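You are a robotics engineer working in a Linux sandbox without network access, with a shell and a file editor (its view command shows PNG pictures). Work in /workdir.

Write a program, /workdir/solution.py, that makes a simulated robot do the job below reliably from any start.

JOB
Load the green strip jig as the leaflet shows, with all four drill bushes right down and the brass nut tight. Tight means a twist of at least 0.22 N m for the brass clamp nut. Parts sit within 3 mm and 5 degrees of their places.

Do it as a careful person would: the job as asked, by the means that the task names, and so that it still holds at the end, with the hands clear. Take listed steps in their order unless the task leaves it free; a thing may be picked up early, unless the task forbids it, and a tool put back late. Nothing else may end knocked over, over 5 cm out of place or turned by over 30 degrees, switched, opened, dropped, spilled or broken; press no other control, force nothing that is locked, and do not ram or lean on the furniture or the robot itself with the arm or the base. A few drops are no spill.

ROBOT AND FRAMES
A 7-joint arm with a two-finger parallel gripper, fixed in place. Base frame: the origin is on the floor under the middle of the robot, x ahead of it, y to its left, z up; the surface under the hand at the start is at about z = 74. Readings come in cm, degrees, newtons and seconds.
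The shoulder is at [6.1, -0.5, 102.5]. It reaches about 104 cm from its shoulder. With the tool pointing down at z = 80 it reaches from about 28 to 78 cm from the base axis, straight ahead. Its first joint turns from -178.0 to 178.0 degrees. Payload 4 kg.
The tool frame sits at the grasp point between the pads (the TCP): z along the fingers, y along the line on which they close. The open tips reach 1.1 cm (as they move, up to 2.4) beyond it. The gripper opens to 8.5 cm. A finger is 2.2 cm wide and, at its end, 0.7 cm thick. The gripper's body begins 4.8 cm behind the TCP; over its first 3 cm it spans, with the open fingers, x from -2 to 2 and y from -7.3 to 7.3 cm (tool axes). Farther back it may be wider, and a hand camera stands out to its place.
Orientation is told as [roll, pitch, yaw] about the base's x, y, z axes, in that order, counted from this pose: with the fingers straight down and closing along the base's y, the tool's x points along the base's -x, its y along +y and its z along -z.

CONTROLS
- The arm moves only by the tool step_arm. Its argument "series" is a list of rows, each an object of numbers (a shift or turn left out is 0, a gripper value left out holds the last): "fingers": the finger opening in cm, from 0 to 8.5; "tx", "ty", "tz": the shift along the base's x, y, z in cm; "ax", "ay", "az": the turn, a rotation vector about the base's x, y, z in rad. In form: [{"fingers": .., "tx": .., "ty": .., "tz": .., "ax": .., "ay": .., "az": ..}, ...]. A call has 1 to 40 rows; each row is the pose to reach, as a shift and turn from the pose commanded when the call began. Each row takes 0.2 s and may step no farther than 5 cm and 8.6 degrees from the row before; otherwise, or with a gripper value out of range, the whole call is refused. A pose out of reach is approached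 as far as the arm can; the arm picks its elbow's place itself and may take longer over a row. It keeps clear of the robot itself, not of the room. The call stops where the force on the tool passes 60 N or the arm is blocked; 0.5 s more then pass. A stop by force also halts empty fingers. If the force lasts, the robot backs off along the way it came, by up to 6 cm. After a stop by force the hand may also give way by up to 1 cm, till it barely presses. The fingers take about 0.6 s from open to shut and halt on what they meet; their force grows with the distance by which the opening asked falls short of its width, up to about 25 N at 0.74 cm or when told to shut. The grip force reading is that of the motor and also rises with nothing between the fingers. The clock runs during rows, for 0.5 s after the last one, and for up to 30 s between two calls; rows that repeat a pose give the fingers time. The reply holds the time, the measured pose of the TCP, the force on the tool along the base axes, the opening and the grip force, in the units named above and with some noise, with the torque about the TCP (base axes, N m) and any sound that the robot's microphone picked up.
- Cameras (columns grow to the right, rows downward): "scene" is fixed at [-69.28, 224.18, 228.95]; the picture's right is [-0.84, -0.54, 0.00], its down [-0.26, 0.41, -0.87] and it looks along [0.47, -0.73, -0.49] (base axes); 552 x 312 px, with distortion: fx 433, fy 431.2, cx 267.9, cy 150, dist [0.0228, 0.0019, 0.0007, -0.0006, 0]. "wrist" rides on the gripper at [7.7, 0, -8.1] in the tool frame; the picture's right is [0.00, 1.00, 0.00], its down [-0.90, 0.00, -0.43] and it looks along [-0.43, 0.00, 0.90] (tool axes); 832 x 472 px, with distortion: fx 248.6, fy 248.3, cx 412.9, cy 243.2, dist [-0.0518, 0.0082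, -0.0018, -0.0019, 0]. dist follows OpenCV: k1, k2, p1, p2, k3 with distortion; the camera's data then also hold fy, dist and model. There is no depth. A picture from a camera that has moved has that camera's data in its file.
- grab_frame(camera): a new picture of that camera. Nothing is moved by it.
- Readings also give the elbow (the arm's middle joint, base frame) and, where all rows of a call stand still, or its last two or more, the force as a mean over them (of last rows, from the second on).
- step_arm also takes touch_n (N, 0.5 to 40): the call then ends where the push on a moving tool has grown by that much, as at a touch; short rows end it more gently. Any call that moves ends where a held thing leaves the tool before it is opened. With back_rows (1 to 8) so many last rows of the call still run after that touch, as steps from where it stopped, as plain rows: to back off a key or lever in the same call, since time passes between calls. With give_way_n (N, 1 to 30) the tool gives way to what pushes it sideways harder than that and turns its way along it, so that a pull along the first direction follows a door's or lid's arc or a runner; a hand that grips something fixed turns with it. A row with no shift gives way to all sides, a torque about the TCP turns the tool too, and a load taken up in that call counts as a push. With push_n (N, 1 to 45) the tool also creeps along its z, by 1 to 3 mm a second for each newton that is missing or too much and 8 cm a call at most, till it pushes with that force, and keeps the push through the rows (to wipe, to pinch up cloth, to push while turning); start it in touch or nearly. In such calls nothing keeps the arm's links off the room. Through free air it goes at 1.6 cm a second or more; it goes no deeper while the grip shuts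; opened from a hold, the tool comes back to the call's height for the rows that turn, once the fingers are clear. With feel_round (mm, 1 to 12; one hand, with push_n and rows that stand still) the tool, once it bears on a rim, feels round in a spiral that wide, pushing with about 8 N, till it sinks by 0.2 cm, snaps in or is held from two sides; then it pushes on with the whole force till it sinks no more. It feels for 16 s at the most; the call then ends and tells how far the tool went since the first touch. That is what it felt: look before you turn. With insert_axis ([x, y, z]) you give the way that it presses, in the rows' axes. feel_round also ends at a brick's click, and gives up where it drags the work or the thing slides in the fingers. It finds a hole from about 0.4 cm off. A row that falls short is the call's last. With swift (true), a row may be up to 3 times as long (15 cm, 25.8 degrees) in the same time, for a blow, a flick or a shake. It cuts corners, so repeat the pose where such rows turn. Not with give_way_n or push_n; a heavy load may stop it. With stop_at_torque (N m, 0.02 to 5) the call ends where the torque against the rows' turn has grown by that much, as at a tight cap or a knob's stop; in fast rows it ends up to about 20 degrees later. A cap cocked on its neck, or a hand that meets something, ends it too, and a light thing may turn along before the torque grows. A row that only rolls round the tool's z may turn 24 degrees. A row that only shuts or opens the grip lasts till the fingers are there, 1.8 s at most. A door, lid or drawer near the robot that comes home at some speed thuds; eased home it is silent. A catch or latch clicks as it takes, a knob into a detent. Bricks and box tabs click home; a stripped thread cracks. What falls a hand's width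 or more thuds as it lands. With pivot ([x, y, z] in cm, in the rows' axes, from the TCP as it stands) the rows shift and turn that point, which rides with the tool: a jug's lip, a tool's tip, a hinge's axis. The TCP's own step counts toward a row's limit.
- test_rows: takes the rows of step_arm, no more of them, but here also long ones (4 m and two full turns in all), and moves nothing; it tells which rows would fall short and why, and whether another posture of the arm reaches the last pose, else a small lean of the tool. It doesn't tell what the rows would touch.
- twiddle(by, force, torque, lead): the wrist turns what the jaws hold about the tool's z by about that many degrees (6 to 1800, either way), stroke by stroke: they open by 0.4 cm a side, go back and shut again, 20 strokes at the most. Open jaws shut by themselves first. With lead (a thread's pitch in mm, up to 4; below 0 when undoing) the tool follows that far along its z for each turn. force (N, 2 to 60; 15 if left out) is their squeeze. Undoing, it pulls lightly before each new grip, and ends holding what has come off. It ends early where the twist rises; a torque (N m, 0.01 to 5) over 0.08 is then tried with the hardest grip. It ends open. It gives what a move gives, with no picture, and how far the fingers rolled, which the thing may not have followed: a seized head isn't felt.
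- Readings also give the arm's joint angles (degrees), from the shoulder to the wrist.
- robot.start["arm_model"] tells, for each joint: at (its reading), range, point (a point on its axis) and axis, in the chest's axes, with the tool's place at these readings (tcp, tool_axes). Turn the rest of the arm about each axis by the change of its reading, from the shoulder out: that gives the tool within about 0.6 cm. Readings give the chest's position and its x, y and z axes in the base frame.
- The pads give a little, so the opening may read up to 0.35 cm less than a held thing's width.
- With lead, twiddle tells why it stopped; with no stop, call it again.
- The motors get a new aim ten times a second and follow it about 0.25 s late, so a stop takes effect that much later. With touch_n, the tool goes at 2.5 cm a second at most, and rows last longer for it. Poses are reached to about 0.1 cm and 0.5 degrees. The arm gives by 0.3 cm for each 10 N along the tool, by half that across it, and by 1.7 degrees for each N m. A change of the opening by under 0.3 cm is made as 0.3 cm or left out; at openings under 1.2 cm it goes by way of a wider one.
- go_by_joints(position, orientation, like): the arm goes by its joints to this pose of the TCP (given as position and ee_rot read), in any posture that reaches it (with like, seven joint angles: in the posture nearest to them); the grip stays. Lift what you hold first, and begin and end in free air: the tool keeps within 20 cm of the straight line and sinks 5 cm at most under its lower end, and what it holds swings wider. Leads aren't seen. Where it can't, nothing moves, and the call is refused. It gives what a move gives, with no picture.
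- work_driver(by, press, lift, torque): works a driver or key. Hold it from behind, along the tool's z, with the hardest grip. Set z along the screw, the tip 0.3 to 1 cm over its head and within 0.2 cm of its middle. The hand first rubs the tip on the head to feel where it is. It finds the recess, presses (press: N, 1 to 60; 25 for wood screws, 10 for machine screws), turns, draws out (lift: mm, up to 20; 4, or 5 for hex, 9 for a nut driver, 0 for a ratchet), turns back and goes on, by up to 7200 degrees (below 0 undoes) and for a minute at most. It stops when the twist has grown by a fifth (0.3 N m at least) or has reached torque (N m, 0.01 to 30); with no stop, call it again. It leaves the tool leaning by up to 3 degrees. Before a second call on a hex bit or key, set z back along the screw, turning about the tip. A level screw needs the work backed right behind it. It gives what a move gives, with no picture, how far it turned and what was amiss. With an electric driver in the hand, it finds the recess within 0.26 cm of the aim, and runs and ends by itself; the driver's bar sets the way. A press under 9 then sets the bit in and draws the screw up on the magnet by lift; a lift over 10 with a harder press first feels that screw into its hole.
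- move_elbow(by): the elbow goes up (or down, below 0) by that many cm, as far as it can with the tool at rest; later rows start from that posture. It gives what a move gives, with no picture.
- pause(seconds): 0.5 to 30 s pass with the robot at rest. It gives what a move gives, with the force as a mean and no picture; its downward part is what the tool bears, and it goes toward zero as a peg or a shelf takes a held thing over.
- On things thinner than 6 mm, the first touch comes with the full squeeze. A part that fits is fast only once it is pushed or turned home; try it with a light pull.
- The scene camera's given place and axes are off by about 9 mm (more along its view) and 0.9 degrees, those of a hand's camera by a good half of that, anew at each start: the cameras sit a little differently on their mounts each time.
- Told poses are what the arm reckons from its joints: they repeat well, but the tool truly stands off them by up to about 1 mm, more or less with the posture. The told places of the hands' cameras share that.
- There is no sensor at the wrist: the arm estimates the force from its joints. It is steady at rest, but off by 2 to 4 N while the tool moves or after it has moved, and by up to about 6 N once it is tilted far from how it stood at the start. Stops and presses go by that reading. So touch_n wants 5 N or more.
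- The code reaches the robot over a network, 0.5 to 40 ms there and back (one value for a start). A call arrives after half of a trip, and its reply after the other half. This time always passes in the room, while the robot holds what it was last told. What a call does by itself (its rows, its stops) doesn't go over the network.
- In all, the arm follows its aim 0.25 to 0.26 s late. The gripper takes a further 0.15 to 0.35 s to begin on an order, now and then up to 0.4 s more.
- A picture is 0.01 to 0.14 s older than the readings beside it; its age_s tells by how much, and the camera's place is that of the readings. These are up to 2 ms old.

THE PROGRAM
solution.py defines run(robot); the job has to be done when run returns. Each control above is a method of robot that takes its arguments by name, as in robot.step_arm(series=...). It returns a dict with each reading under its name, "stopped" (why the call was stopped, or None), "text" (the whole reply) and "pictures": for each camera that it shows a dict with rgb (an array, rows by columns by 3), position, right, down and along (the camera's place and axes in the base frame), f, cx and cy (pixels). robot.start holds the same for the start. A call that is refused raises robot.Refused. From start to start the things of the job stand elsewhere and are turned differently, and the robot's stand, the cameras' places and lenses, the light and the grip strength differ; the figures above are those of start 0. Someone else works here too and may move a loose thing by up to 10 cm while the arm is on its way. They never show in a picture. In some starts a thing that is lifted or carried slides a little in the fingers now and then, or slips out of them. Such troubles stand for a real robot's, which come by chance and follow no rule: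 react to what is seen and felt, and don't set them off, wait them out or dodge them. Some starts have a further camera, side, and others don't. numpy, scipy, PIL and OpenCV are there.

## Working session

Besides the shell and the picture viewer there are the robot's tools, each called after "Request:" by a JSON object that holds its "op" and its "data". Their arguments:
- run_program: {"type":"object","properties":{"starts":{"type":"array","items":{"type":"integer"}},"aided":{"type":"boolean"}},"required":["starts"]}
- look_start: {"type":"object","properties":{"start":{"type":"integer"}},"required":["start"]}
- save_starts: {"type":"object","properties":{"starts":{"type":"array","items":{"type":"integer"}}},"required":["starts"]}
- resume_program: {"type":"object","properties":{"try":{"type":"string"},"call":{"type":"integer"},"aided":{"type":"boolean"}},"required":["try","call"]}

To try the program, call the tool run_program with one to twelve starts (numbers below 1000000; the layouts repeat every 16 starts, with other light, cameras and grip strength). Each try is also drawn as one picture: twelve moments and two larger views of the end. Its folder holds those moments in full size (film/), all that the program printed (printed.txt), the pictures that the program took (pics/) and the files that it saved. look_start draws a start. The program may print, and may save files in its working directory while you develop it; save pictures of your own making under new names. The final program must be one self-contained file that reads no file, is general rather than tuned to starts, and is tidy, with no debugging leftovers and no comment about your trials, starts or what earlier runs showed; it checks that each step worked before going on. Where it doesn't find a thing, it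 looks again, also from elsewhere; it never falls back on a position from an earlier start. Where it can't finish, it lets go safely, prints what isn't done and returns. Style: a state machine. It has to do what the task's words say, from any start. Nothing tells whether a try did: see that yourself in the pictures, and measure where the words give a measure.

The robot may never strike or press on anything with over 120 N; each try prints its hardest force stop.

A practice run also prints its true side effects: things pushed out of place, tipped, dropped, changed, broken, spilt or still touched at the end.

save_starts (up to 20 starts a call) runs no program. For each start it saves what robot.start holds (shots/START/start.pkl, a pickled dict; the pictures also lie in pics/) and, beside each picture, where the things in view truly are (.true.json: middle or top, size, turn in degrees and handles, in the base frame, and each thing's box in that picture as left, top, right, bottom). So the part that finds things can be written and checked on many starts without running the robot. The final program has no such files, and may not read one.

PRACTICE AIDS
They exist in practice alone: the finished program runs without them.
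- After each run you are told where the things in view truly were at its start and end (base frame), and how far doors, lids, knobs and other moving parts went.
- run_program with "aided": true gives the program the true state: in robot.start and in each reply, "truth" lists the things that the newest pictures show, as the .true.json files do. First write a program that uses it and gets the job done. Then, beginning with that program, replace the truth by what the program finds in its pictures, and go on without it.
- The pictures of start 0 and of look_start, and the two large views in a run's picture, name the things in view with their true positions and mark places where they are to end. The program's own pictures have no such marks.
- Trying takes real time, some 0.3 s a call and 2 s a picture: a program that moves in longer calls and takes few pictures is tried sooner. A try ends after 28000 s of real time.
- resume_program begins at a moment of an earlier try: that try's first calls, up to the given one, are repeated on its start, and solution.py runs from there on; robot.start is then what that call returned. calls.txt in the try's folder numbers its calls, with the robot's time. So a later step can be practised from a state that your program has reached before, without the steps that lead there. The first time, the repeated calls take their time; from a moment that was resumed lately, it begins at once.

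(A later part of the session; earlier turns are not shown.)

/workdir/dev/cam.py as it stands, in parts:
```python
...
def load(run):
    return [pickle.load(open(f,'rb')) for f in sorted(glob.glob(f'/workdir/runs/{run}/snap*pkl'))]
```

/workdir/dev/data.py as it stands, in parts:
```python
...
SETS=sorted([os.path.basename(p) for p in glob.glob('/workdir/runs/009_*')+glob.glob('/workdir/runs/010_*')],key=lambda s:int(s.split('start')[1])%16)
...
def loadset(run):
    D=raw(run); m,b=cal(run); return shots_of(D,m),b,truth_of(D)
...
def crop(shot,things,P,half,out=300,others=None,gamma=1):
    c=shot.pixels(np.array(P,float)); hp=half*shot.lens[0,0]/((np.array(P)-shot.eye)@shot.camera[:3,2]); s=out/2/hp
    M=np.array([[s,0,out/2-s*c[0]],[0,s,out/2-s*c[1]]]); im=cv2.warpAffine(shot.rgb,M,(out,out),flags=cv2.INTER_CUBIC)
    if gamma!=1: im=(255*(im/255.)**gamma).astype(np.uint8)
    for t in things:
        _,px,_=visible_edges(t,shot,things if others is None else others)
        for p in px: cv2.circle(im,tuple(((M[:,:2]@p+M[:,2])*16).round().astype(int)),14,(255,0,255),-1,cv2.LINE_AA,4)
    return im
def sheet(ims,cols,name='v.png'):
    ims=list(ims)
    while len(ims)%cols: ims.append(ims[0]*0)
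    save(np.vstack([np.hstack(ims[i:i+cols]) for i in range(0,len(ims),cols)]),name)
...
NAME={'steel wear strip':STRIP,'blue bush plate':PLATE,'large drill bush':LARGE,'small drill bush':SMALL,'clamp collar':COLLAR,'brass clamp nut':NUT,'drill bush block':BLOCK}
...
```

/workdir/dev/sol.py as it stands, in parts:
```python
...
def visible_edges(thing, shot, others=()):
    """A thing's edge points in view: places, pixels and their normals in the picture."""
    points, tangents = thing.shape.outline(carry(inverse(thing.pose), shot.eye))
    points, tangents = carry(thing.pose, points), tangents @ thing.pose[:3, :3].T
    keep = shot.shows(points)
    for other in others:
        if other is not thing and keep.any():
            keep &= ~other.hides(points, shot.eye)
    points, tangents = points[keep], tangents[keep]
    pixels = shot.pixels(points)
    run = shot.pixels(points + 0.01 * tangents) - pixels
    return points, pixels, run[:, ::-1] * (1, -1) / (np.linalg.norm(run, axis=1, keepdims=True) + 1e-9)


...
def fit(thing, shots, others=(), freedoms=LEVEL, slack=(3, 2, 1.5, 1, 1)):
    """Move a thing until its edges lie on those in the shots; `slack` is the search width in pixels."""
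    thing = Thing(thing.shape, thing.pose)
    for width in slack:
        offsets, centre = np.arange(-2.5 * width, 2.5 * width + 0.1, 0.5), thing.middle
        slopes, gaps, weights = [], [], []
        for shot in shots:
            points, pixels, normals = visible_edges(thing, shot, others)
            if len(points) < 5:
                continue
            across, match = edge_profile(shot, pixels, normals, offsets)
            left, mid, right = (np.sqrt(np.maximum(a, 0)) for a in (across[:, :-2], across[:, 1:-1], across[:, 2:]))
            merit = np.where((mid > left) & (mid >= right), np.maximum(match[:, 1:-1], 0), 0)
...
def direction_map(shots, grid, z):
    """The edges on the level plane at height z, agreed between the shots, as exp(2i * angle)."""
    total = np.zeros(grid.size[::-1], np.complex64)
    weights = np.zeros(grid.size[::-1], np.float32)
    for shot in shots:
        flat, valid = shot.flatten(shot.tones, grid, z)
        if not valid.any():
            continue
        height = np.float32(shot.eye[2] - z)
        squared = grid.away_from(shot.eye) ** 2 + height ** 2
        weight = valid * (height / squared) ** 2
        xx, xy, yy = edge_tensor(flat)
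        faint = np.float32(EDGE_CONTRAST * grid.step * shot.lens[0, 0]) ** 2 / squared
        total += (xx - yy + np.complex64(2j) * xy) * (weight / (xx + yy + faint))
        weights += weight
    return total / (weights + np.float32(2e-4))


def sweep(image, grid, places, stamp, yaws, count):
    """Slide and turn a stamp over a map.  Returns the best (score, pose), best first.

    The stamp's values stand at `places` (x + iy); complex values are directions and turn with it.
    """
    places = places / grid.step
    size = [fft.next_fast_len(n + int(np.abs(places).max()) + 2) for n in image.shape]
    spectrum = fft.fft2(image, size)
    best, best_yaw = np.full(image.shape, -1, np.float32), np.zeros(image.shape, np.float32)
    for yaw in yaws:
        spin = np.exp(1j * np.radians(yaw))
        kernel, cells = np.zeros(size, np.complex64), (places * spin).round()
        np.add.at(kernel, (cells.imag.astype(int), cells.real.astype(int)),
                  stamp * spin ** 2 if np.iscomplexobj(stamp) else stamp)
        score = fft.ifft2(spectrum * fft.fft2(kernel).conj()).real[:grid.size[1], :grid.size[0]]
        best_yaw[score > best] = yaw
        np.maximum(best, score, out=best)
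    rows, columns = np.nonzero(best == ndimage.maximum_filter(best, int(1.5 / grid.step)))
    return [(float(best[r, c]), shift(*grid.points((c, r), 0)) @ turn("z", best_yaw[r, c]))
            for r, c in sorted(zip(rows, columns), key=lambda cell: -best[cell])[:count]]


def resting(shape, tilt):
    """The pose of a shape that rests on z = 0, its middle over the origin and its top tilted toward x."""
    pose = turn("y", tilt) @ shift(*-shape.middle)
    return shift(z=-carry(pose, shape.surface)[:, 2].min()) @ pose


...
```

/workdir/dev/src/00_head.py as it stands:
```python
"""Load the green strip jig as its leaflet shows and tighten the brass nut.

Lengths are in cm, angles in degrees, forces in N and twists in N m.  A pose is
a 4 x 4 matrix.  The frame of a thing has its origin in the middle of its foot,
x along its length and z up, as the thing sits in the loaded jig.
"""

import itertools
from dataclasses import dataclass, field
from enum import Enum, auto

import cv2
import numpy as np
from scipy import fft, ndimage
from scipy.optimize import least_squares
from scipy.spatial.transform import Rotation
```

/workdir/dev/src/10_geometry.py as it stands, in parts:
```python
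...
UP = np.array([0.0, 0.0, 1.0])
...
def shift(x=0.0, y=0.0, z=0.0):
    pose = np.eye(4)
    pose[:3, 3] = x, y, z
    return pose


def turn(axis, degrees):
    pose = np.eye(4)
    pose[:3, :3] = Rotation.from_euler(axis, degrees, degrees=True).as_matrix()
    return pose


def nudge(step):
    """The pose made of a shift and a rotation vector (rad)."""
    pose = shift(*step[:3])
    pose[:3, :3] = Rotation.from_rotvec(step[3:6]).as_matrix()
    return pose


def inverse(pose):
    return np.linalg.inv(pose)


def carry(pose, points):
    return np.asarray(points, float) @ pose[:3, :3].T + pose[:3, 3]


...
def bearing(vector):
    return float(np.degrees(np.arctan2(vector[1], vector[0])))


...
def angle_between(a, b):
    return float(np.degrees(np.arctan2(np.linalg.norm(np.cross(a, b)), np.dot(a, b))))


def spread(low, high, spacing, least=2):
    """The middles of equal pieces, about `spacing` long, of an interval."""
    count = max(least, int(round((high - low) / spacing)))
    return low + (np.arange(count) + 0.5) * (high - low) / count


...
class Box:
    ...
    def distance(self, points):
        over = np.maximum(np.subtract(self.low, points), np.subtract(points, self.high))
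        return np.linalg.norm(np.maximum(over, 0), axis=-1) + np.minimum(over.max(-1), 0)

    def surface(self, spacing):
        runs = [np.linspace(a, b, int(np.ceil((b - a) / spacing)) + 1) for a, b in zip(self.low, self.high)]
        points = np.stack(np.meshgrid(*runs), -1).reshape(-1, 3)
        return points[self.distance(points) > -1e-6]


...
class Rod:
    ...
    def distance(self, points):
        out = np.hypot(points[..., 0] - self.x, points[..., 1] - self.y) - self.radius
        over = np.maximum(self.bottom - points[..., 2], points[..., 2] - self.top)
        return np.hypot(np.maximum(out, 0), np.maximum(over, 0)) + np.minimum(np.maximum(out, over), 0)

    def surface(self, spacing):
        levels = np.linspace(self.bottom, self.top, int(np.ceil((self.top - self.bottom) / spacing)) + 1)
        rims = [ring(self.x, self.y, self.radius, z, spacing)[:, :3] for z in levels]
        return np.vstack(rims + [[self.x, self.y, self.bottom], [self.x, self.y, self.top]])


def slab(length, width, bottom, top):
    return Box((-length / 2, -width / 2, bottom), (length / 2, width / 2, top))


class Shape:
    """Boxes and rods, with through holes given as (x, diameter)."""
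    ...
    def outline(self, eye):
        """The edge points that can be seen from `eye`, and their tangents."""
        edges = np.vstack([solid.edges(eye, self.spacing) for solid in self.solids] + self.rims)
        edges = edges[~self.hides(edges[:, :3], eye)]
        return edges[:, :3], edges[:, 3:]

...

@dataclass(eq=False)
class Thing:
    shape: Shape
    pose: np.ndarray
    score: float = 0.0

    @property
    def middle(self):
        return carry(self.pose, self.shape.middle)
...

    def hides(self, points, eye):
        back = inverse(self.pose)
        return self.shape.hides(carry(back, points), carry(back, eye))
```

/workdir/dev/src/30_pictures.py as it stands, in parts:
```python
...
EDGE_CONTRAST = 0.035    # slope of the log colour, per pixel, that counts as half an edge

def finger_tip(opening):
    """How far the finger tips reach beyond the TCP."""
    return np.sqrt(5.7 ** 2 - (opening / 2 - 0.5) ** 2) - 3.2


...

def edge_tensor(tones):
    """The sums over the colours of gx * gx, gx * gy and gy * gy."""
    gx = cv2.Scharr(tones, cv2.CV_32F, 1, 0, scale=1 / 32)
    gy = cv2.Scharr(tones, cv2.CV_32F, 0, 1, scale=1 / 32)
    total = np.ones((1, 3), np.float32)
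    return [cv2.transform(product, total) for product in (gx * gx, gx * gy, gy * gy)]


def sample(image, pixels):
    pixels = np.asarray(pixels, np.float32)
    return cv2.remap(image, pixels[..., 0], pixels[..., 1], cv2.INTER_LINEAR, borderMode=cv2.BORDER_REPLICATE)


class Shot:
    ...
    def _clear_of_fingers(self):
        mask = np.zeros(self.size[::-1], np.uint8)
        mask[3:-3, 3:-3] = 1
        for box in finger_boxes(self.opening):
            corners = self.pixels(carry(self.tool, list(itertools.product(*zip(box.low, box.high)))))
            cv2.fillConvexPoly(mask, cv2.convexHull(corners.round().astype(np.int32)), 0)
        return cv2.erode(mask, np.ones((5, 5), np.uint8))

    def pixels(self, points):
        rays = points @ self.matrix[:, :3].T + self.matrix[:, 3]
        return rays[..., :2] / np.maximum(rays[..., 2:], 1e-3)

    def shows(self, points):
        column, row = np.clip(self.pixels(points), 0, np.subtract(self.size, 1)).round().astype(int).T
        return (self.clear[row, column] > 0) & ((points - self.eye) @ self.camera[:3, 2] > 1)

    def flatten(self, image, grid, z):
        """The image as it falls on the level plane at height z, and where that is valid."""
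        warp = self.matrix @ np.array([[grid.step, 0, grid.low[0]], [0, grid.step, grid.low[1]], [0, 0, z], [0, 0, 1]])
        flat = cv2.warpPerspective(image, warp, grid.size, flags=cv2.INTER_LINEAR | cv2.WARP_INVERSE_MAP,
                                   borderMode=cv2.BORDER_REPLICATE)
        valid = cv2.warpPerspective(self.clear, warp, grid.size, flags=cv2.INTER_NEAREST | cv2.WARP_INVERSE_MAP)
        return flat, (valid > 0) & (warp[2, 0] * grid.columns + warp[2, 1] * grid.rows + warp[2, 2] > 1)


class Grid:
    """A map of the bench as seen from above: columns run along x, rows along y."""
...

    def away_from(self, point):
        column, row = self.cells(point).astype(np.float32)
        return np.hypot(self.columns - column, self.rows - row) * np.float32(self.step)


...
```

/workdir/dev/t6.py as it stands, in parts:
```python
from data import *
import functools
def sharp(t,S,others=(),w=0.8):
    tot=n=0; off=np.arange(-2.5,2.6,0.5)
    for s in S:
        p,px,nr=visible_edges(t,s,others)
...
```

View /workdir/dev/v.png

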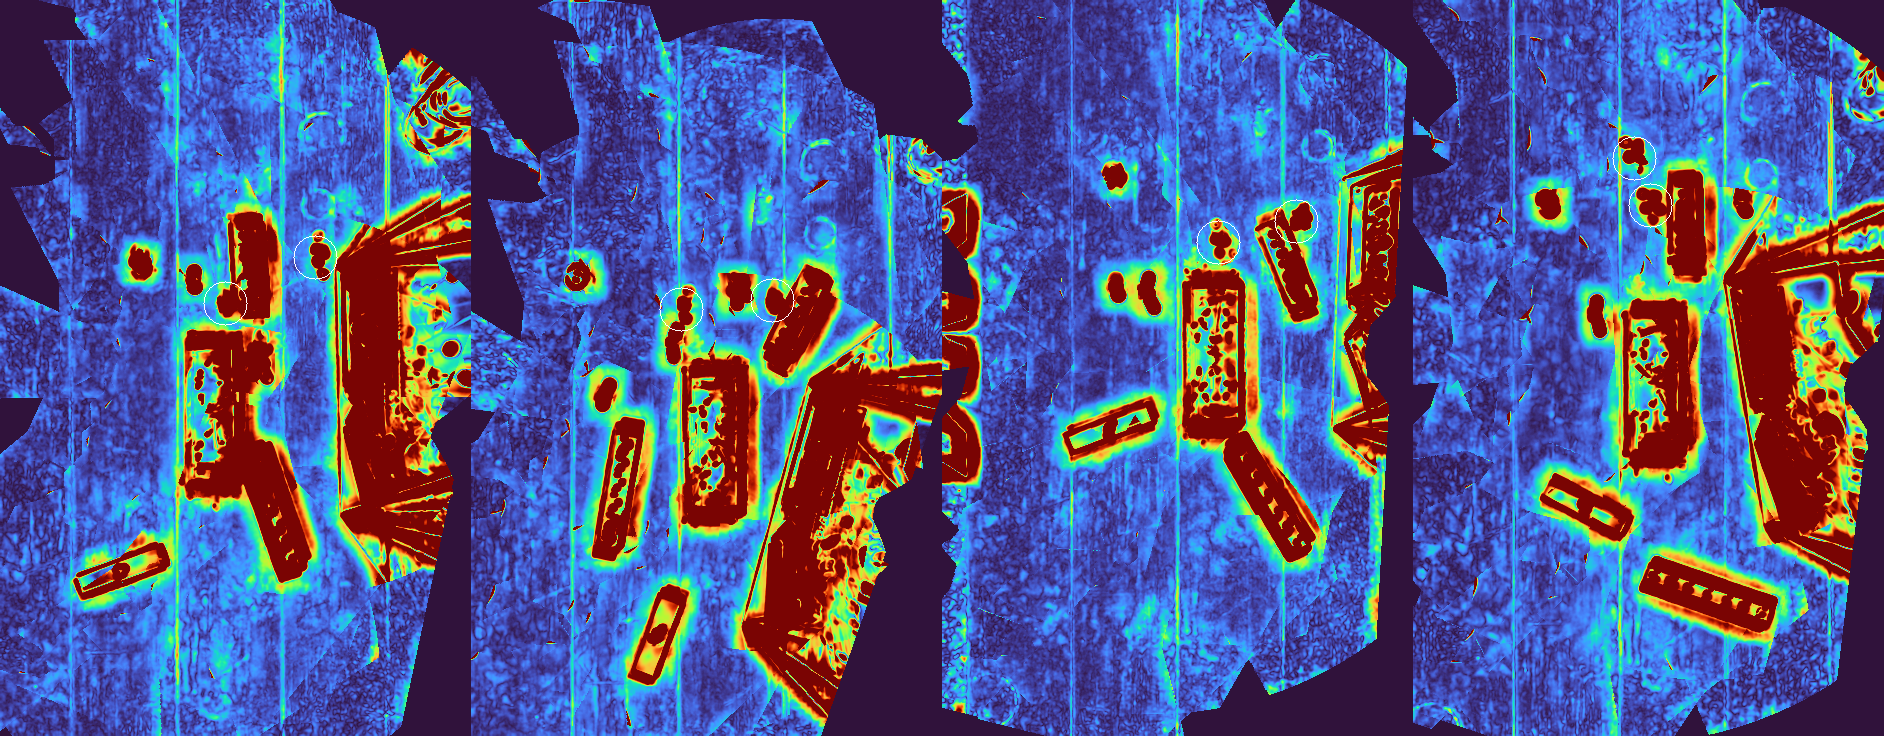

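```bash
cd /workdir/dev; df -h /workdir | tail -1
python3 - <<'E'
s=open('src/00_head.py').read()
s=s.replace("import itertools\nfrom dataclasses import dataclass, field\n","import functools\nimport itertools\nfrom dataclasses import dataclass\n")
open('src/00_head.py','w').write(s)
s=open('src/10_geometry.py').read()
s=s.replace('''@dataclass(eq=False)
class Thing:
    shape: Shape
    pose: np.ndarray
    score: float = 0.0
''','''@dataclass(eq=False)
class Thing:
    """A shape at a pose; the score (0 to 1) tells how well pictures bore that out."""

    shape: Shape
    pose: np.ndarray
    score: float = 0.0
''').replace('''    def hides(self, points, eye):
        back =''','''    def overlaps(self, other):
        if np.linalg.norm(self.middle - other.middle) > self.shape.radius + other.shape.radius:
            return False
        return min(self.distance(other.surface).min(), other.distance(self.surface).min()) < -0.25

    def hides(self, points, eye):
        back =''')
open('src/10_geometry.py','w').write(s)
s=open('src/30_pictures.py').read()
i=s.index('def finger_tip'); j=s.index('def edge_tensor')
s=s[:i]+s[j:]
s=s.replace('''        for box in finger_boxes(self.opening):
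            corners = self.pixels(carry(self.tool, list(itertools.product(*zip(box.low, box.high)))))
            cv2.fillConvexPoly(mask, cv2.convexHull(corners.round().astype(np.int32)), 0)
        return cv2.erode(mask, np.ones((5, 5), np.uint8))
''','''        for box in finger_boxes(self.opening):
            self._blank(mask, carry(self.tool, box.surface(5)))
        return cv2.erode(mask, np.ones((5, 5), np.uint8))

    def _blank(self, mask, points):
        points = points[(points - self.eye) @ self.camera[:3, 2] > 0.5]
        if len(points):
            cv2.fillConvexPoly(mask, cv2.convexHull(self.pixels(points).round().astype(np.int32)), 0)

    def clear_of(self, things):
        """The pixels that show neither the fingers nor any of these things."""
        mask = self.clear.copy()
        for thing in things:
            for solid in thing.shape.solids:
                self._blank(mask, carry(thing.pose, solid.surface(3)))
        return cv2.erode(mask, np.ones((5, 5), np.uint8))
''')
s=s.replace('''    def flatten(self, image, grid, z):
        """The image as it falls on the level plane at height z, and where that is valid."""''','''    def flatten(self, image, grid, z, without=()):
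        """The image as it falls on the level plane at height z, and where that is valid."""''')
s=s.replace('''        valid = cv2.warpPerspective(self.clear, warp, grid.size, flags=cv2.INTER_NEAREST | cv2.WARP_INVERSE_MAP)
''','''        valid = cv2.warpPerspective(self.clear_of(without), warp, grid.size,
                                    flags=cv2.INTER_NEAREST | cv2.WARP_INVERSE_MAP)
''')
open('src/30_pictures.py','w').write(s)
E
cat > src/20_things.py <<'E'

# ---------------------------------------------------------------- the things of the job, and the hand

BOTH = (-1, 1)
STRIP = Shape("steel strip", [slab(15, 4, 0, 1.2)], [(0, 1.85)], 0.4)
PLATE = Shape("blue plate", [slab(21.2, 4, 0, 1.4)],
              [(0, 1.15)] + [(s * x, d) for s in BOTH for x, d in ((3.3, 1.25), (6.2, 1.65), (9.2, 1.3))], 0.4)
LARGE = Shape("large bush", [Rod(0, 0, 1.2, 1.4, 2.6), Rod(0, 0, 0.8, 0, 1.4)], [(0, 1.0)], 0.2)
SMALL = Shape("small bush", [Rod(0, 0, 1.0, 1.4, 2.6), Rod(0, 0, 0.6, 0, 1.4)], [(0, 0.5)], 0.2)
COLLAR = Shape("collar", [Rod(0, 0, 1.4, 0, 1.4)], [(0, 1.12)], 0.2)
NUT = Shape("brass nut", [Rod(0, 0, 1.7, 0.6, 1.8), Rod(0, 0, 1.1, 0, 0.6)], [(0, 1.0)], 0.2)
BLOCK = Shape("bush block", [slab(15, 4.4, 0, 1.9)], [(-5.4, 1.7), (-1.8, 1.7), (1.8, 1.3), (5.4, 1.3)], 0.4)
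JIG = Shape("jig", [slab(24.5, 8.7, 0, 2.0), Rod(0, 0, 0.5, 2.0, 7.6)]
            + [Rod(s * 9.2, 0, 0.6, 2.0, 5.8) for s in BOTH]
            + [Rod(s * 5.5, t * 2.45, 0.4, 2.0, 2.7) for s in BOTH for t in BOTH]
            + [Rod(s * 11.6, t * 3.63, 0.5, 2.0, 2.4) for s in BOTH for t in BOTH], spacing=0.4)
LEAFLET = Shape("leaflet", [slab(0.2, 42, 0, 29.7)], spacing=1.0)
LEAFLET_STAND = shift(z=0.3) @ turn("y", 29)
BLOCK_FLOOR = 0.6    # height of the bottom of the block's holes

# The tilts at which each part can come to rest.
RESTS = {STRIP: (0,), PLATE: (0,), LARGE: (0, 180, 90, 73), SMALL: (0, 180, 90, 73), COLLAR: (0, 90), NUT: (0, 180, 90)}


@dataclass(frozen=True, eq=False)
class Seat:
    """A part's place along the jig, and the heights of its foot there and where it starts to go in."""

    shape: Shape
    along: float
    foot: float
    entry: float


# In the leaflet's order.  The nut drops over the stud's plain end to where the thread takes it.
SEATS = (Seat(STRIP, 0, 2.0, 7.6), Seat(PLATE, 0, 3.2, 7.6),
         Seat(LARGE, -6.2, 3.2, 4.6), Seat(LARGE, 6.2, 3.2, 4.6),
         Seat(SMALL, -3.3, 3.2, 4.6), Seat(SMALL, 3.3, 3.2, 4.6),
         Seat(COLLAR, 0, 4.6, 7.6), Seat(NUT, 0, 6.85, 7.6))
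NUT_DOWN = 6.0       # height of the nut's foot when it bears on the collar
THREAD_LEAD = 0.15

FULL_OPENING = 8.5
PAD = 1.1            # half the width of a finger


def finger_tip(opening):
    """How far the finger tips reach beyond the TCP."""
    return np.sqrt(5.7 ** 2 - (opening / 2 - 0.5) ** 2) - 3.2


def finger_boxes(opening):
    """Pad, back, root, links and palm on both sides of the gripper, in the tool's frame."""
    tip, half = finger_tip(opening), opening / 2
    one = [(PAD, half, half + 0.75, tip - 3.75, tip),
           (0.8, half, half + 1.45, tip - 3.75, tip - 1.5),
           (1.35, half - 0.1, half + 2.0, tip - 5.2, tip - 3.75),
           (2.0, half - 0.3, half + 3.05, -7.8, tip - 5.2),
           (2.0, 0.0, half + 3.05, -7.8, -4.8)]
    return [Box((-x, min(s * a, s * b), z0), (x, max(s * a, s * b), z1)) for x, a, b, z0, z1 in one for s in BOTH]


@functools.cache
def hand_shape(opening):
    """The fingers, the camera and the wrist, the last two drawn a little too large."""
    rest = [Box((3.0, -5.0, -12.0), (10.5, 5.0, -6.5)), Rod(0, 0, 4.8, -20.0, -7.8), Rod(0, 0, 6.0, -37.0, -20.0)]
    return Shape("hand", finger_boxes(opening) + rest, spacing=3.0)

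E
cat > src/40_finding.py <<'E'

# ---------------------------------------------------------------- finding things by their edges

LEVEL = np.eye(6)[[0, 1, 5]]    # the freedoms of a thing on a level surface: x, y and yaw
FOUND = 0.34                    # the score from which a thing counts as seen; bare wood gives 0.15
BARE = 0.09                     # the most relief that bare wood shows


def visible_edges(thing, shot, others=()):
    """A thing's edge points in view: places, pixels and their normals in the picture."""
    points, tangents = thing.shape.outline(carry(inverse(thing.pose), shot.eye))
    points, tangents = carry(thing.pose, points), tangents @ thing.pose[:3, :3].T
    keep = shot.shows(points)
    sight = (thing.middle - shot.eye) / np.linalg.norm(thing.middle - shot.eye)
    for other in others:
        aside = np.linalg.norm(np.cross(other.middle - shot.eye, sight))
        if keep.any() and aside < other.shape.radius + thing.shape.radius:
            keep &= ~other.hides(points, shot.eye)
    points, tangents = points[keep], tangents[keep]
    pixels = shot.pixels(points)
    run = shot.pixels(points + 0.01 * tangents) - pixels
    return points, pixels, run[:, ::-1] * (1, -1) / (np.linalg.norm(run, axis=1, keepdims=True) + 1e-9)


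def nearest_edges(shot, pixels, normals, width):
    """For each point, the gap in pixels to the best edge of the picture nearby, and its merit (0 to 1)."""
    offsets = 0.5 * np.arange(-round(5 * width) - 1, round(5 * width) + 2)
    xx, xy, yy = np.moveaxis(sample(shot.tensor, pixels[:, None] + offsets[:, None] * normals[:, None]), -1, 0)
    nx, ny = normals[:, :1], normals[:, 1:]
    across = np.maximum(xx * nx * nx + 2 * xy * nx * ny + yy * ny * ny, 0)
    match = np.maximum(2 * across - xx - yy, 0) / (xx + yy + EDGE_CONTRAST ** 2)
    left, middle, right = np.sqrt(across[:, :-2]), np.sqrt(across[:, 1:-1]), np.sqrt(across[:, 2:])
    merit = ((middle > left) & (middle >= right)) * (match * np.exp(-0.5 * (offsets / width) ** 2))[:, 1:-1]
    best = np.arange(len(pixels)), merit.argmax(1)
    bend = np.minimum(left[best] - 2 * middle[best] + right[best], -1e-9)
    return offsets[best[1] + 1] + 0.25 * np.clip((left[best] - right[best]) / bend, -1, 1), merit[best]


def edge_score(thing, shots, others=()):
    """The mean merit of a thing's edges; near shots count for more."""
    total = count = 0.0
    for shot in shots:
        _, pixels, normals = visible_edges(thing, shot, others)
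        if len(pixels):
            weight = (25 / max(np.linalg.norm(thing.middle - shot.eye), 15)) ** 2
            total += weight * nearest_edges(shot, pixels, normals, 0.8)[1].sum()
            count += weight * len(pixels)
    return total / (count + 12)


def fit(thing, shots, others=(), freedoms=LEVEL, slack=(3, 2, 1.5, 1, 1)):
    """Move a thing until its edges lie on those in the shots; `slack` is the search width in pixels.

    Each freedom is a shift and a rotation vector about the thing's middle.
    """
    thing = Thing(thing.shape, thing.pose)
    shots = [shot for shot in shots if shot.shows(thing.surface).any()]
    for width in slack:
        centre, found = thing.middle, []
        for shot in shots:
            points, pixels, normals = visible_edges(thing, shot, others)
            if len(points):
                pull = np.stack([((shot.pixels(points + 0.01 * axis) - pixels) * normals).sum(1) * 100
                                 for axis in np.eye(3)], 1)
                slopes = np.hstack([pull, np.cross(points - centre, pull)]) @ freedoms.T
                found.append((slopes, *nearest_edges(shot, pixels, normals, width)))
        if not found:
            break
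        slopes, gaps, merits = map(np.concatenate, zip(*found))
        step = np.zeros(len(freedoms))
        for _ in range(4):
            weighted = slopes.T * merits / (1 + ((gaps - slopes @ step) / (0.6 * width)) ** 2)
            step = np.linalg.solve(weighted @ slopes + 20 * np.eye(len(step)), weighted @ gaps)
        thing.pose = shift(*centre) @ nudge(step @ freedoms) @ shift(*-centre) @ thing.pose
    thing.score = edge_score(thing, shots, others)
    return thing


def scan(shape, poses, axes, reach, shots, without=(), count=4):
    """Try each pose at all shifts up to `reach` along two axes, and return the likeliest things."""
    steps = spread(-reach, reach, 0.15)
    shifts = np.stack(np.meshgrid(steps, steps), -1).reshape(-1, 2) @ np.asarray(axes, float)
    totals, counts = np.zeros((len(poses), len(shifts))), np.full((len(poses), 1), 12.0)
    for shot in shots:
        xx, xy, yy = cv2.split(shot.tensor)
        directions = cv2.merge([part * shot.clear_of(without) / (xx + yy + EDGE_CONTRAST ** 2) for part in (xx - yy, 2 * xy)])
        for i, pose in enumerate(poses):
            points, _, normals = visible_edges(Thing(shape, pose), shot)
            points, normals = points[::1 + len(points) // 100], normals[::1 + len(points) // 100]
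            if len(points):
                doubled = np.column_stack([normals[:, 0] ** 2 - normals[:, 1] ** 2, 2 * normals.prod(1)])
                seen = sample(directions, shot.pixels(points + shifts[:, None]))
                totals[i] += seen.reshape(len(shifts), -1) @ doubled.ravel()
                counts[i] += len(points)
    scores = totals / counts
    return [Thing(shape, shift(*shifts[scores[i].argmax()]) @ poses[i], scores[i].max())
            for i in np.argsort(-scores.max(1))[:count]]


def direction_map(shots, grid, z):
    """The edges on the level plane at height z, agreed between the shots, as exp(2i * angle)."""
    total = np.zeros(grid.size[::-1], np.complex64)
    weights = np.zeros(grid.size[::-1], np.float32)
    for shot in shots:
        flat, valid = shot.flatten(shot.tones, grid, z)
        height = np.float32(shot.eye[2] - z)
        squared = grid.away_from(shot.eye) ** 2 + height ** 2
        weight = valid * (height / squared) ** 2
        xx, xy, yy = edge_tensor(flat)
        faint = np.float32(EDGE_CONTRAST * grid.step * shot.lens[0, 0]) ** 2 / squared
        total += (xx - yy + np.complex64(2j) * xy) * (weight / (xx + yy + faint))
        weights += weight
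    return total / (weights + np.float32(2e-4))


def relief_map(shots, grid, z, without):
    """How much the shots disagree about the plane at height z; NaN where fewer than two show it."""
    sums, squares = np.zeros((2, *grid.size[::-1], 3), np.float32)
    weights, squared_weights = np.zeros((2, *grid.size[::-1], 1), np.float32)
    wide = (int(6 / grid.step),) * 2
    for shot in shots:
        flat, valid = shot.flatten(shot.tones, grid, z, without)
        height, away = np.float32(shot.eye[2] - z), grid.away_from(shot.eye)
        mask = (valid & (away < 1.6 * height)).astype(np.float32)[..., None]
        detail = (cv2.GaussianBlur(flat, (0, 0), 0.15 / grid.step)
                  - cv2.blur(flat * mask, wide) / (cv2.blur(mask, wide)[..., None] + np.float32(1e-6)))
        weight = mask * (height / (away ** 2 + height ** 2))[..., None]
        sums += weight * detail
        squares += weight * detail ** 2
        weights += weight
        squared_weights += weight ** 2
    spare = weights ** 2 - squared_weights
    relief = np.sqrt(np.maximum((squares * weights - sums ** 2) / (spare + 1e-12), 0).sum(-1))
    return np.where(spare[..., 0] > 0.1 * weights[..., 0] ** 2, relief, np.nan)


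def peaks(image, grid, apart):
    """The cells (column, row) that are the highest within `apart`, highest first."""
    rows, columns = np.nonzero(image == ndimage.maximum_filter(image, int(2 * apart / grid.step) | 1))
    order = np.argsort(-image[rows, columns])
    return np.column_stack([columns[order], rows[order]])


def sweep(image, grid, places, stamp, yaws, count):
    """Slide and turn a stamp over a map.  Returns the best (score, pose), best first.

    The stamp's values stand at `places` (x + iy); complex values are directions and turn with it.
    """
    places = places / grid.step
    size = [fft.next_fast_len(n + int(np.abs(places).max()) + 2) for n in image.shape]
    spectrum = fft.fft2(image, size)
    best, best_yaw = np.full(image.shape, -1, np.float32), np.zeros(image.shape, np.float32)
    for yaw in yaws:
        spin = np.exp(1j * np.radians(yaw))
        kernel, cells = np.zeros(size, np.complex64), (places * spin).round()
        np.add.at(kernel, (cells.imag.astype(int), cells.real.astype(int)),
                  stamp * spin ** 2 if np.iscomplexobj(stamp) else stamp)
        score = fft.ifft2(spectrum * fft.fft2(kernel).conj()).real[:grid.size[1], :grid.size[0]]
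        best_yaw[score > best] = yaw
        np.maximum(best, score, out=best)
    return [(float(best[row, column]), shift(*grid.points((column, row), 0)) @ turn("z", best_yaw[row, column]))
            for column, row in peaks(best, grid, 0.8)[:count]]


def upright_guesses(shape, shots, grid, floor, count):
    """Where the top edges in the shots suggest a shape that stands upright on the level `floor`."""
    top = shape.solids[0].surface(5)[:, 2].max()
    points, tangents = shape.outline(np.array([0.0, 0.0, 1000.0]))
    keep = (np.abs(points[:, 2] - top) < 0.75) & (np.abs(tangents[:, 2]) < 0.5)
    stamp = -(tangents[keep] @ (1, 1j, 0)) ** 2 / keep.sum()
    yaws = [0] if shape.round else np.arange(0, 360 if shape is BLOCK else 180, 45 / shape.length)
    found = sweep(direction_map(shots, grid, floor + top), grid, points[keep] @ (1, 1j, 0), stamp, yaws, count)
    return [Thing(shape, shift(z=floor) @ pose, score) for score, pose in found if score > 0.3]


def resting(shape, tilt):
    """The pose of a shape that rests on z = 0, its middle over the origin and its top tilted toward x."""
    pose = turn("y", tilt) @ shift(*-shape.middle)
    return shift(z=-carry(pose, shape.surface)[:, 2].min()) @ pose


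def best_of(things):
    """The thing with the highest score, or None if none counts as seen."""
    return max((thing for thing in things if thing.score > FOUND), key=lambda thing: thing.score, default=None)


def area_under(shots, margin, step):
    eyes = np.array([shot.eye for shot in shots])
    return Grid(eyes.min(0) - margin, eyes.max(0) + margin, step)


def find_jig(shots, bench):
    guesses = upright_guesses(JIG, shots, area_under(shots, 30, 0.17), bench, 4)
    return best_of(fit(guess, shots, slack=(4, 3, 2, 1.5, 1)) for guess in guesses)


def find_leaflet(shots, bench, facing):
    """The leaflet, by the step from wood to paper along its lower edge; it stands toward `facing`."""
    grid = area_under(shots, 55, 0.5)
    maps = [shot.flatten(cv2.blur(shot.tones[..., 0] - 2 * shot.tones[..., 1], (3, 3)), grid, bench) for shot in shots]
    seen = sum(valid.astype(np.float32) for _, valid in maps)
    paleness = sum(flat * valid for flat, valid in maps) / np.maximum(seen, 1)
    wood = np.median(paleness[(seen > 0) & (grid.away_from(np.mean([shot.eye for shot in shots], 0)) < 20)])
    paleness = np.clip(paleness - wood, -0.3, 0.7) * (seen > 0)
    half = LEAFLET.width / 2
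    paper = (spread(0, 3, 0.5)[:, None] + 1j * spread(-half, half, 0.5)).ravel()
    around = (spread(-3, 3, 0.5)[:, None] + 1j * spread(-half - 4, half + 4, 0.5)).ravel()
    around = around[(around.real < 0) | (np.abs(around.imag) > half + 1)]
    stamp = np.concatenate([np.full(len(paper), 1 / len(paper)), np.full(len(around), -1 / len(around))])
    guesses = sweep(paleness, grid, np.concatenate([paper, around]), stamp, facing + np.arange(-80, 81, 2), 4)
    return best_of(fit(Thing(LEAFLET, shift(z=bench) @ pose @ shift(y=aside) @ LEAFLET_STAND), shots, slack=(9, 6, 4, 3, 2, 1.5))
                   for _, pose in guesses for aside in (-2, 0, 2))

E
cat > src/50_scene.py <<'E'

# ---------------------------------------------------------------- what stands on the bench

class Scene:
    def __init__(self, bench, jig, leaflet):
        self.bench, self.jig, self.leaflet = bench, jig, leaflet
        self.seated = []    # the parts in the jig, in the order of SEATS
        self.loose = []     # the other parts, and the block

    @property
    def things(self):
        return [self.leaflet, self.jig, *self.seated, *self.loose]

    def others(self, thing):
        return [other for other in self.things if other is not thing]

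    def place_of(self, seat):
        return self.jig.pose @ shift(seat.along, 0, seat.foot)

    def loose_of(self, shape):
        return [thing for thing in self.loose if thing.shape is shape]

    def missing(self):
        """The shapes of which fewer are known than the job needs."""
        needed = [seat.shape for seat in SEATS[len(self.seated):]]
        return [shape for shape in RESTS if len(self.loose_of(shape)) < needed.count(shape)]

    def update(self, shots, grid):
        """Find anew the loose things that these shots show within the grid."""
        shown = [thing for thing in self.loose if self._shown(thing, shots) and grid.holds(thing.middle)]
        self.loose = [thing for thing in self.loose if thing not in shown]
        needed = {BLOCK} | {seat.shape for seat in SEATS[len(self.seated):]}
        for kinds in ((PLATE, BLOCK, STRIP), (NUT, COLLAR, LARGE, SMALL)):
            guesses = [thing for thing in shown if thing.shape in kinds and not self._in_block(thing)]
            for shape in needed.intersection(kinds):
                guesses += upright_guesses(shape, shots, grid, self.bench, 5 if shape.round else 2)
            self._admit(guesses, shots)
        for block in self.loose_of(BLOCK):
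            self._admit([Thing(LARGE if diameter > 1.5 else SMALL, block.pose @ shift(x, 0, BLOCK_FLOOR))
                         for x, diameter in BLOCK.holes], shots, block)
        self._explain_relief(shots, grid)

    def _shown(self, thing, shots):
        points = thing.surface[thing.surface[:, 2] > thing.middle[2]]
        hiders = [other for other in self.others(thing) if not other.shape.round]
        shares = [np.mean(shot.shows(points) & ~np.any([other.hides(points, shot.eye) for other in hiders], axis=0))
                  for shot in shots if angle_between(shot.eye - thing.middle, UP) < 55]
        return max(shares, default=0) > 0.6

    def _in_block(self, thing):
        return thing.shape.round and any(block.overlaps(thing) for block in self.loose_of(BLOCK))

    def _admit(self, guesses, shots, holder=None):
        """Fit the guesses and take on those that are seen, the best first."""
        def has_room(thing):
            return not any(thing.overlaps(other) for other in self.others(holder))

        fitted = [fit(guess, shots, self.things) for guess in guesses if has_room(guess)]
        for thing in sorted(fitted, key=lambda thing: -thing.score):
            if thing.score > FOUND and has_room(thing) and self._shown(thing, shots):
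                self.loose.append(thing)

    def _explain_relief(self, shots, grid):
        """Look for missing round parts, however they lie, where something unknown stands on the bench."""
        if not any(shape.round for shape in self.missing()):
            return
        raised = np.clip(np.nan_to_num(relief_map(shots, grid, self.bench, self.things)) - BARE, 0, BARE) / BARE
        lumps = cv2.GaussianBlur(raised, (0, 0), 0.7 / grid.step) - cv2.GaussianBlur(raised, (0, 0), 3 / grid.step)
        for column, row in peaks(lumps, grid, 1.5)[:12]:
            if lumps[row, column] > 0.2:
                self.seek_at(grid.points((column, row), self.bench), self.missing(), shots, self.things)

    def seek_at(self, point, shapes, shots, without):
        """Try round shapes in every way that they can rest on the level of a point, near that point."""
        near = [shot for shot in shots if shot.shows(point[None] + UP)[0]]
        near = sorted(near, key=lambda shot: np.linalg.norm(shot.eye - point))[:4]
        guesses = []
        for shape in shapes:
            for tilt in RESTS[shape] if shape.round else ():
                yaws = range(0, 360, 15) if tilt % 180 else (0,)
                poses = [shift(*point) @ turn("z", yaw) @ resting(shape, tilt) for yaw in yaws]
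                guesses += scan(shape, poses, np.eye(3)[:2], 1.8, near, without, 3)
        self._admit(guesses, near)

    def clearance(self, tool, opening, without=None, load=None):
        """The least gap from the hand, and a load held at pose `load.pose` in it, to anything else."""
        hand = Thing(hand_shape(round(opening, 1)), tool)
        moving = [hand] + ([Thing(load.shape, tool @ load.pose)] if load else [])
        points = np.vstack([thing.surface for thing in self.others(without)])
        return min(thing.distance(points).min() for thing in moving)

E
python3 - <<'E'
s=open('/workdir/dev/src/30_pictures.py').read()
s=s.replace('''    def away_from(self, point):''','''    def holds(self, point):
        return bool(np.all((self.cells(point) > 0) & (self.cells(point) < self.size)))

    def away_from(self, point):''')
open('/workdir/dev/src/30_pictures.py','w').write(s)
E
cat > t8.py <<'E'
from data import *
SC={}
for run in (sys.argv[1:] or SETS):
    S,b,T=loadset(run); t0=time.time()
    jig=find_jig(S[:3],b); leaf=find_leaflet(S[:3],b,bearing(jig.middle)); j0=jig.score; jig=fit(jig,S[:15])
    sc=Scene(b,jig,leaf); sc.update(S[3:13],area_under(S[3:13],22,0.125)); SC[run]=(sc.bench,sc.jig.pose,sc.leaflet.pose,[(t.shape.name,t.pose) for t in sc.loose])
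    out=[]
    for t in sc.loose:
        tr=[x for x in T if NAME.get(x['name']) is t.shape and np.linalg.norm(t.middle-x['centre'])<0.6 and abs(x['tilt']-t.tilt)<8]
        out.append(f"{t.shape.name.split()[0 if 'bush' in t.shape.name else -1]}:{t.score:.2f}"+('' if tr else f' FALSE{t.middle.round(1)} {t.tilt:.0f}')+(f'/{t.tilt:.0f}' if t.tilt>5 else ''))
    print(run,f'{time.time()-t0:.0f}s jig {j0:.2f} {jig.score:.2f} leaf {leaf.score:.2f}',len(sc.loose),*out,[m.name for m in sc.missing()])
if len(sys.argv)==1: pickle.dump(SC,open('scenes.pkl','wb'))
E
python3 t8.py
```

```text
/dev/vda        252G  2.2G   80G   3% /
010_start16 10s jig 0.42 0.38 leaf 0.57 9 strip:0.51 plate:0.48 bush:0.44 nut:0.51 collar:0.49 large:0.45 small:0.42 small:0.41 large:0.51 []
010_start17 10s jig 0.60 0.50 leaf 0.70 9 strip:0.67 plate:0.64 bush:0.62 collar:0.64 large:0.60 nut:0.59 large:0.57 small:0.45 small:0.48 []
010_start18 14s jig 0.54 0.50 leaf 0.69 8 strip:0.71 plate:0.66 bush:0.60 collar:0.69 large:0.62 nut:0.62 large:0.59 small:0.54 ['small bush']
010_start19 9s jig 0.56 0.50 leaf 0.63 9 strip:0.66 plate:0.65 bush:0.57 collar:0.74 nut:0.62 small:0.54 small:0.50 large:0.70 large:0.69 []
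009_start4 9s jig 0.55 0.50 leaf 0.70 9 strip:0.70 plate:0.64 bush:0.63 collar:0.66 large:0.64 large:0.60 nut:0.59 small:0.52 small:0.50 []
009_start5 8s jig 0.50 0.44 leaf 0.55 10 strip:0.69 plate:0.61 bush:0.58 collar:0.66 large:0.54 nut:0.54 small:0.50 large:0.58 small:0.45/90 small:0.45/90 []
010_start22 9s jig 0.45 0.41 leaf 0.69 9 strip:0.56 bush:0.49 plate:0.48 collar:0.53 nut:0.51 large:0.47 small:0.45 large:0.44 small:0.49 []
009_start7 7s jig 0.45 0.40 leaf 0.64 9 strip:0.59 plate:0.54 bush:0.51 collar:0.52 large:0.51 nut:0.48 small:0.45 small:0.44 large:0.58 []
009_start8 9s jig 0.54 0.48 leaf 0.69 11 strip:0.64 plate:0.62 bush:0.57 collar:0.72 nut:0.61 large:0.58 small:0.48 large:0.60 small:0.46/73 small:0.46/73 small:0.46/73 []
010_start25 9s jig 0.53 0.45 leaf 0.69 9 bush:0.62 plate:0.59 strip:0.52 collar:0.64 nut:0.60 large:0.56 large:0.55 small:0.51 small:0.49 []
010_start26 9s jig 0.55 0.48 leaf 0.69 9 strip:0.63 plate:0.63 bush:0.59 collar:0.69 large:0.64 large:0.64 nut:0.61 small:0.45 small:0.49 []
009_start11 10s jig 0.49 0.47 leaf 0.62 10 strip:0.72 bush:0.66 plate:0.65 collar:0.67 large:0.63 large:0.61 nut:0.59 small:0.49 small:0.55/73 small:0.54/73 []
010_start28 8s jig 0.50 0.46 leaf 0.68 9 strip:0.64 plate:0.61 bush:0.59 collar:0.64 large:0.62 nut:0.62 small:0.59 small:0.57 large:0.67 []
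009_start13 8s jig 0.51 0.48 leaf 0.71 9 bush:0.59 plate:0.58 strip:0.54 collar:0.66 nut:0.59 large:0.58 small:0.56 large:0.56 small:0.54 []
010_start30 10s jig 0.51 0.47 leaf 0.61 9 bush:0.58 plate:0.58 strip:0.57 collar:0.65 small:0.60 large:0.58 nut:0.56 small:0.50 large:0.64 []
010_start31 9s jig 0.44 0.41 leaf 0.61 9 strip:0.52 bush:0.45 plate:0.44 nut:0.57 collar:0.55 small:0.52 large:0.47 small:0.44 large:0.55 []
```

```bash
cd /workdir/dev
python3 - <<'E'
s=open('src/10_geometry.py').read()
s=s.replace('''        return min(self.distance(other.surface).min(), other.distance(self.surface).min()) < -0.25
''','''        return any(a.distance(np.vstack([b.surface, b.middle])).min() < -0.25 for a, b in ((self, other), (other, self)))
''')
open('src/10_geometry.py','w').write(s)
E
cat > t9.py <<'E'
from data import *
SC=pickle.load(open('scenes.pkl','rb'))
S,b,T=loadset('010_start18'); S=S[3:13]
blk=Thing(BLOCK,[p for n,p in SC['010_start18'][3] if 'block' in n][0]); print([x for x in T if 'small' in x['name'] or 'block' in x['name']],bearing(blk.pose[:3,0]))
ims=[]
for x,d in BLOCK.holes:
    t=fit(Thing(LARGE if d>1.5 else SMALL,blk.pose@shift(x,0,0.6)),S,[blk]); print(x,t.score,t.middle)
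    if x==1.8:
        for s in S:
            if s.shows(t.middle[None])[0]: ims.append(crop(s,[t,blk],t.middle,4,400,[blk]))
sheet(ims,4)
E
python3 t9.py
```

```text
[{'name': 'small drill bush', 'centre': [66.4, -6.4, 75.9], 'size': [2.0, 2.0, 2.6], 'yaw': 115.0, 'tilt': 0, 'foot_top_z': [74.6, 77.2]}, {'name': 'small drill bush', 'centre': [75.9, -7.4, 75.3], 'size': [2.0, 2.0, 2.6], 'yaw': 74.0, 'tilt': 0, 'foot_top_z': [74.0, 76.6]}, {'name': 'drill bush block', 'centre': [66.9, -8.4, 74.9], 'size': [15.0, 4.4, 1.9], 'yaw': -83.0, 'tilt': 0, 'foot_top_z': [74.0, 75.9]}] -83.43315831910363
-5.4 0.1012920437469302 [66.33691787 -3.10191741 75.87966091]
-1.8 0.3055140998529075 [66.59555969 -6.47261556 75.87966091]
1.8 0.0436948822112685 [ 67.04581823 -10.22219525  75.87966091]
5.4 0.0947564675769037 [ 67.55830562 -13.82118278  75.87966091]
```

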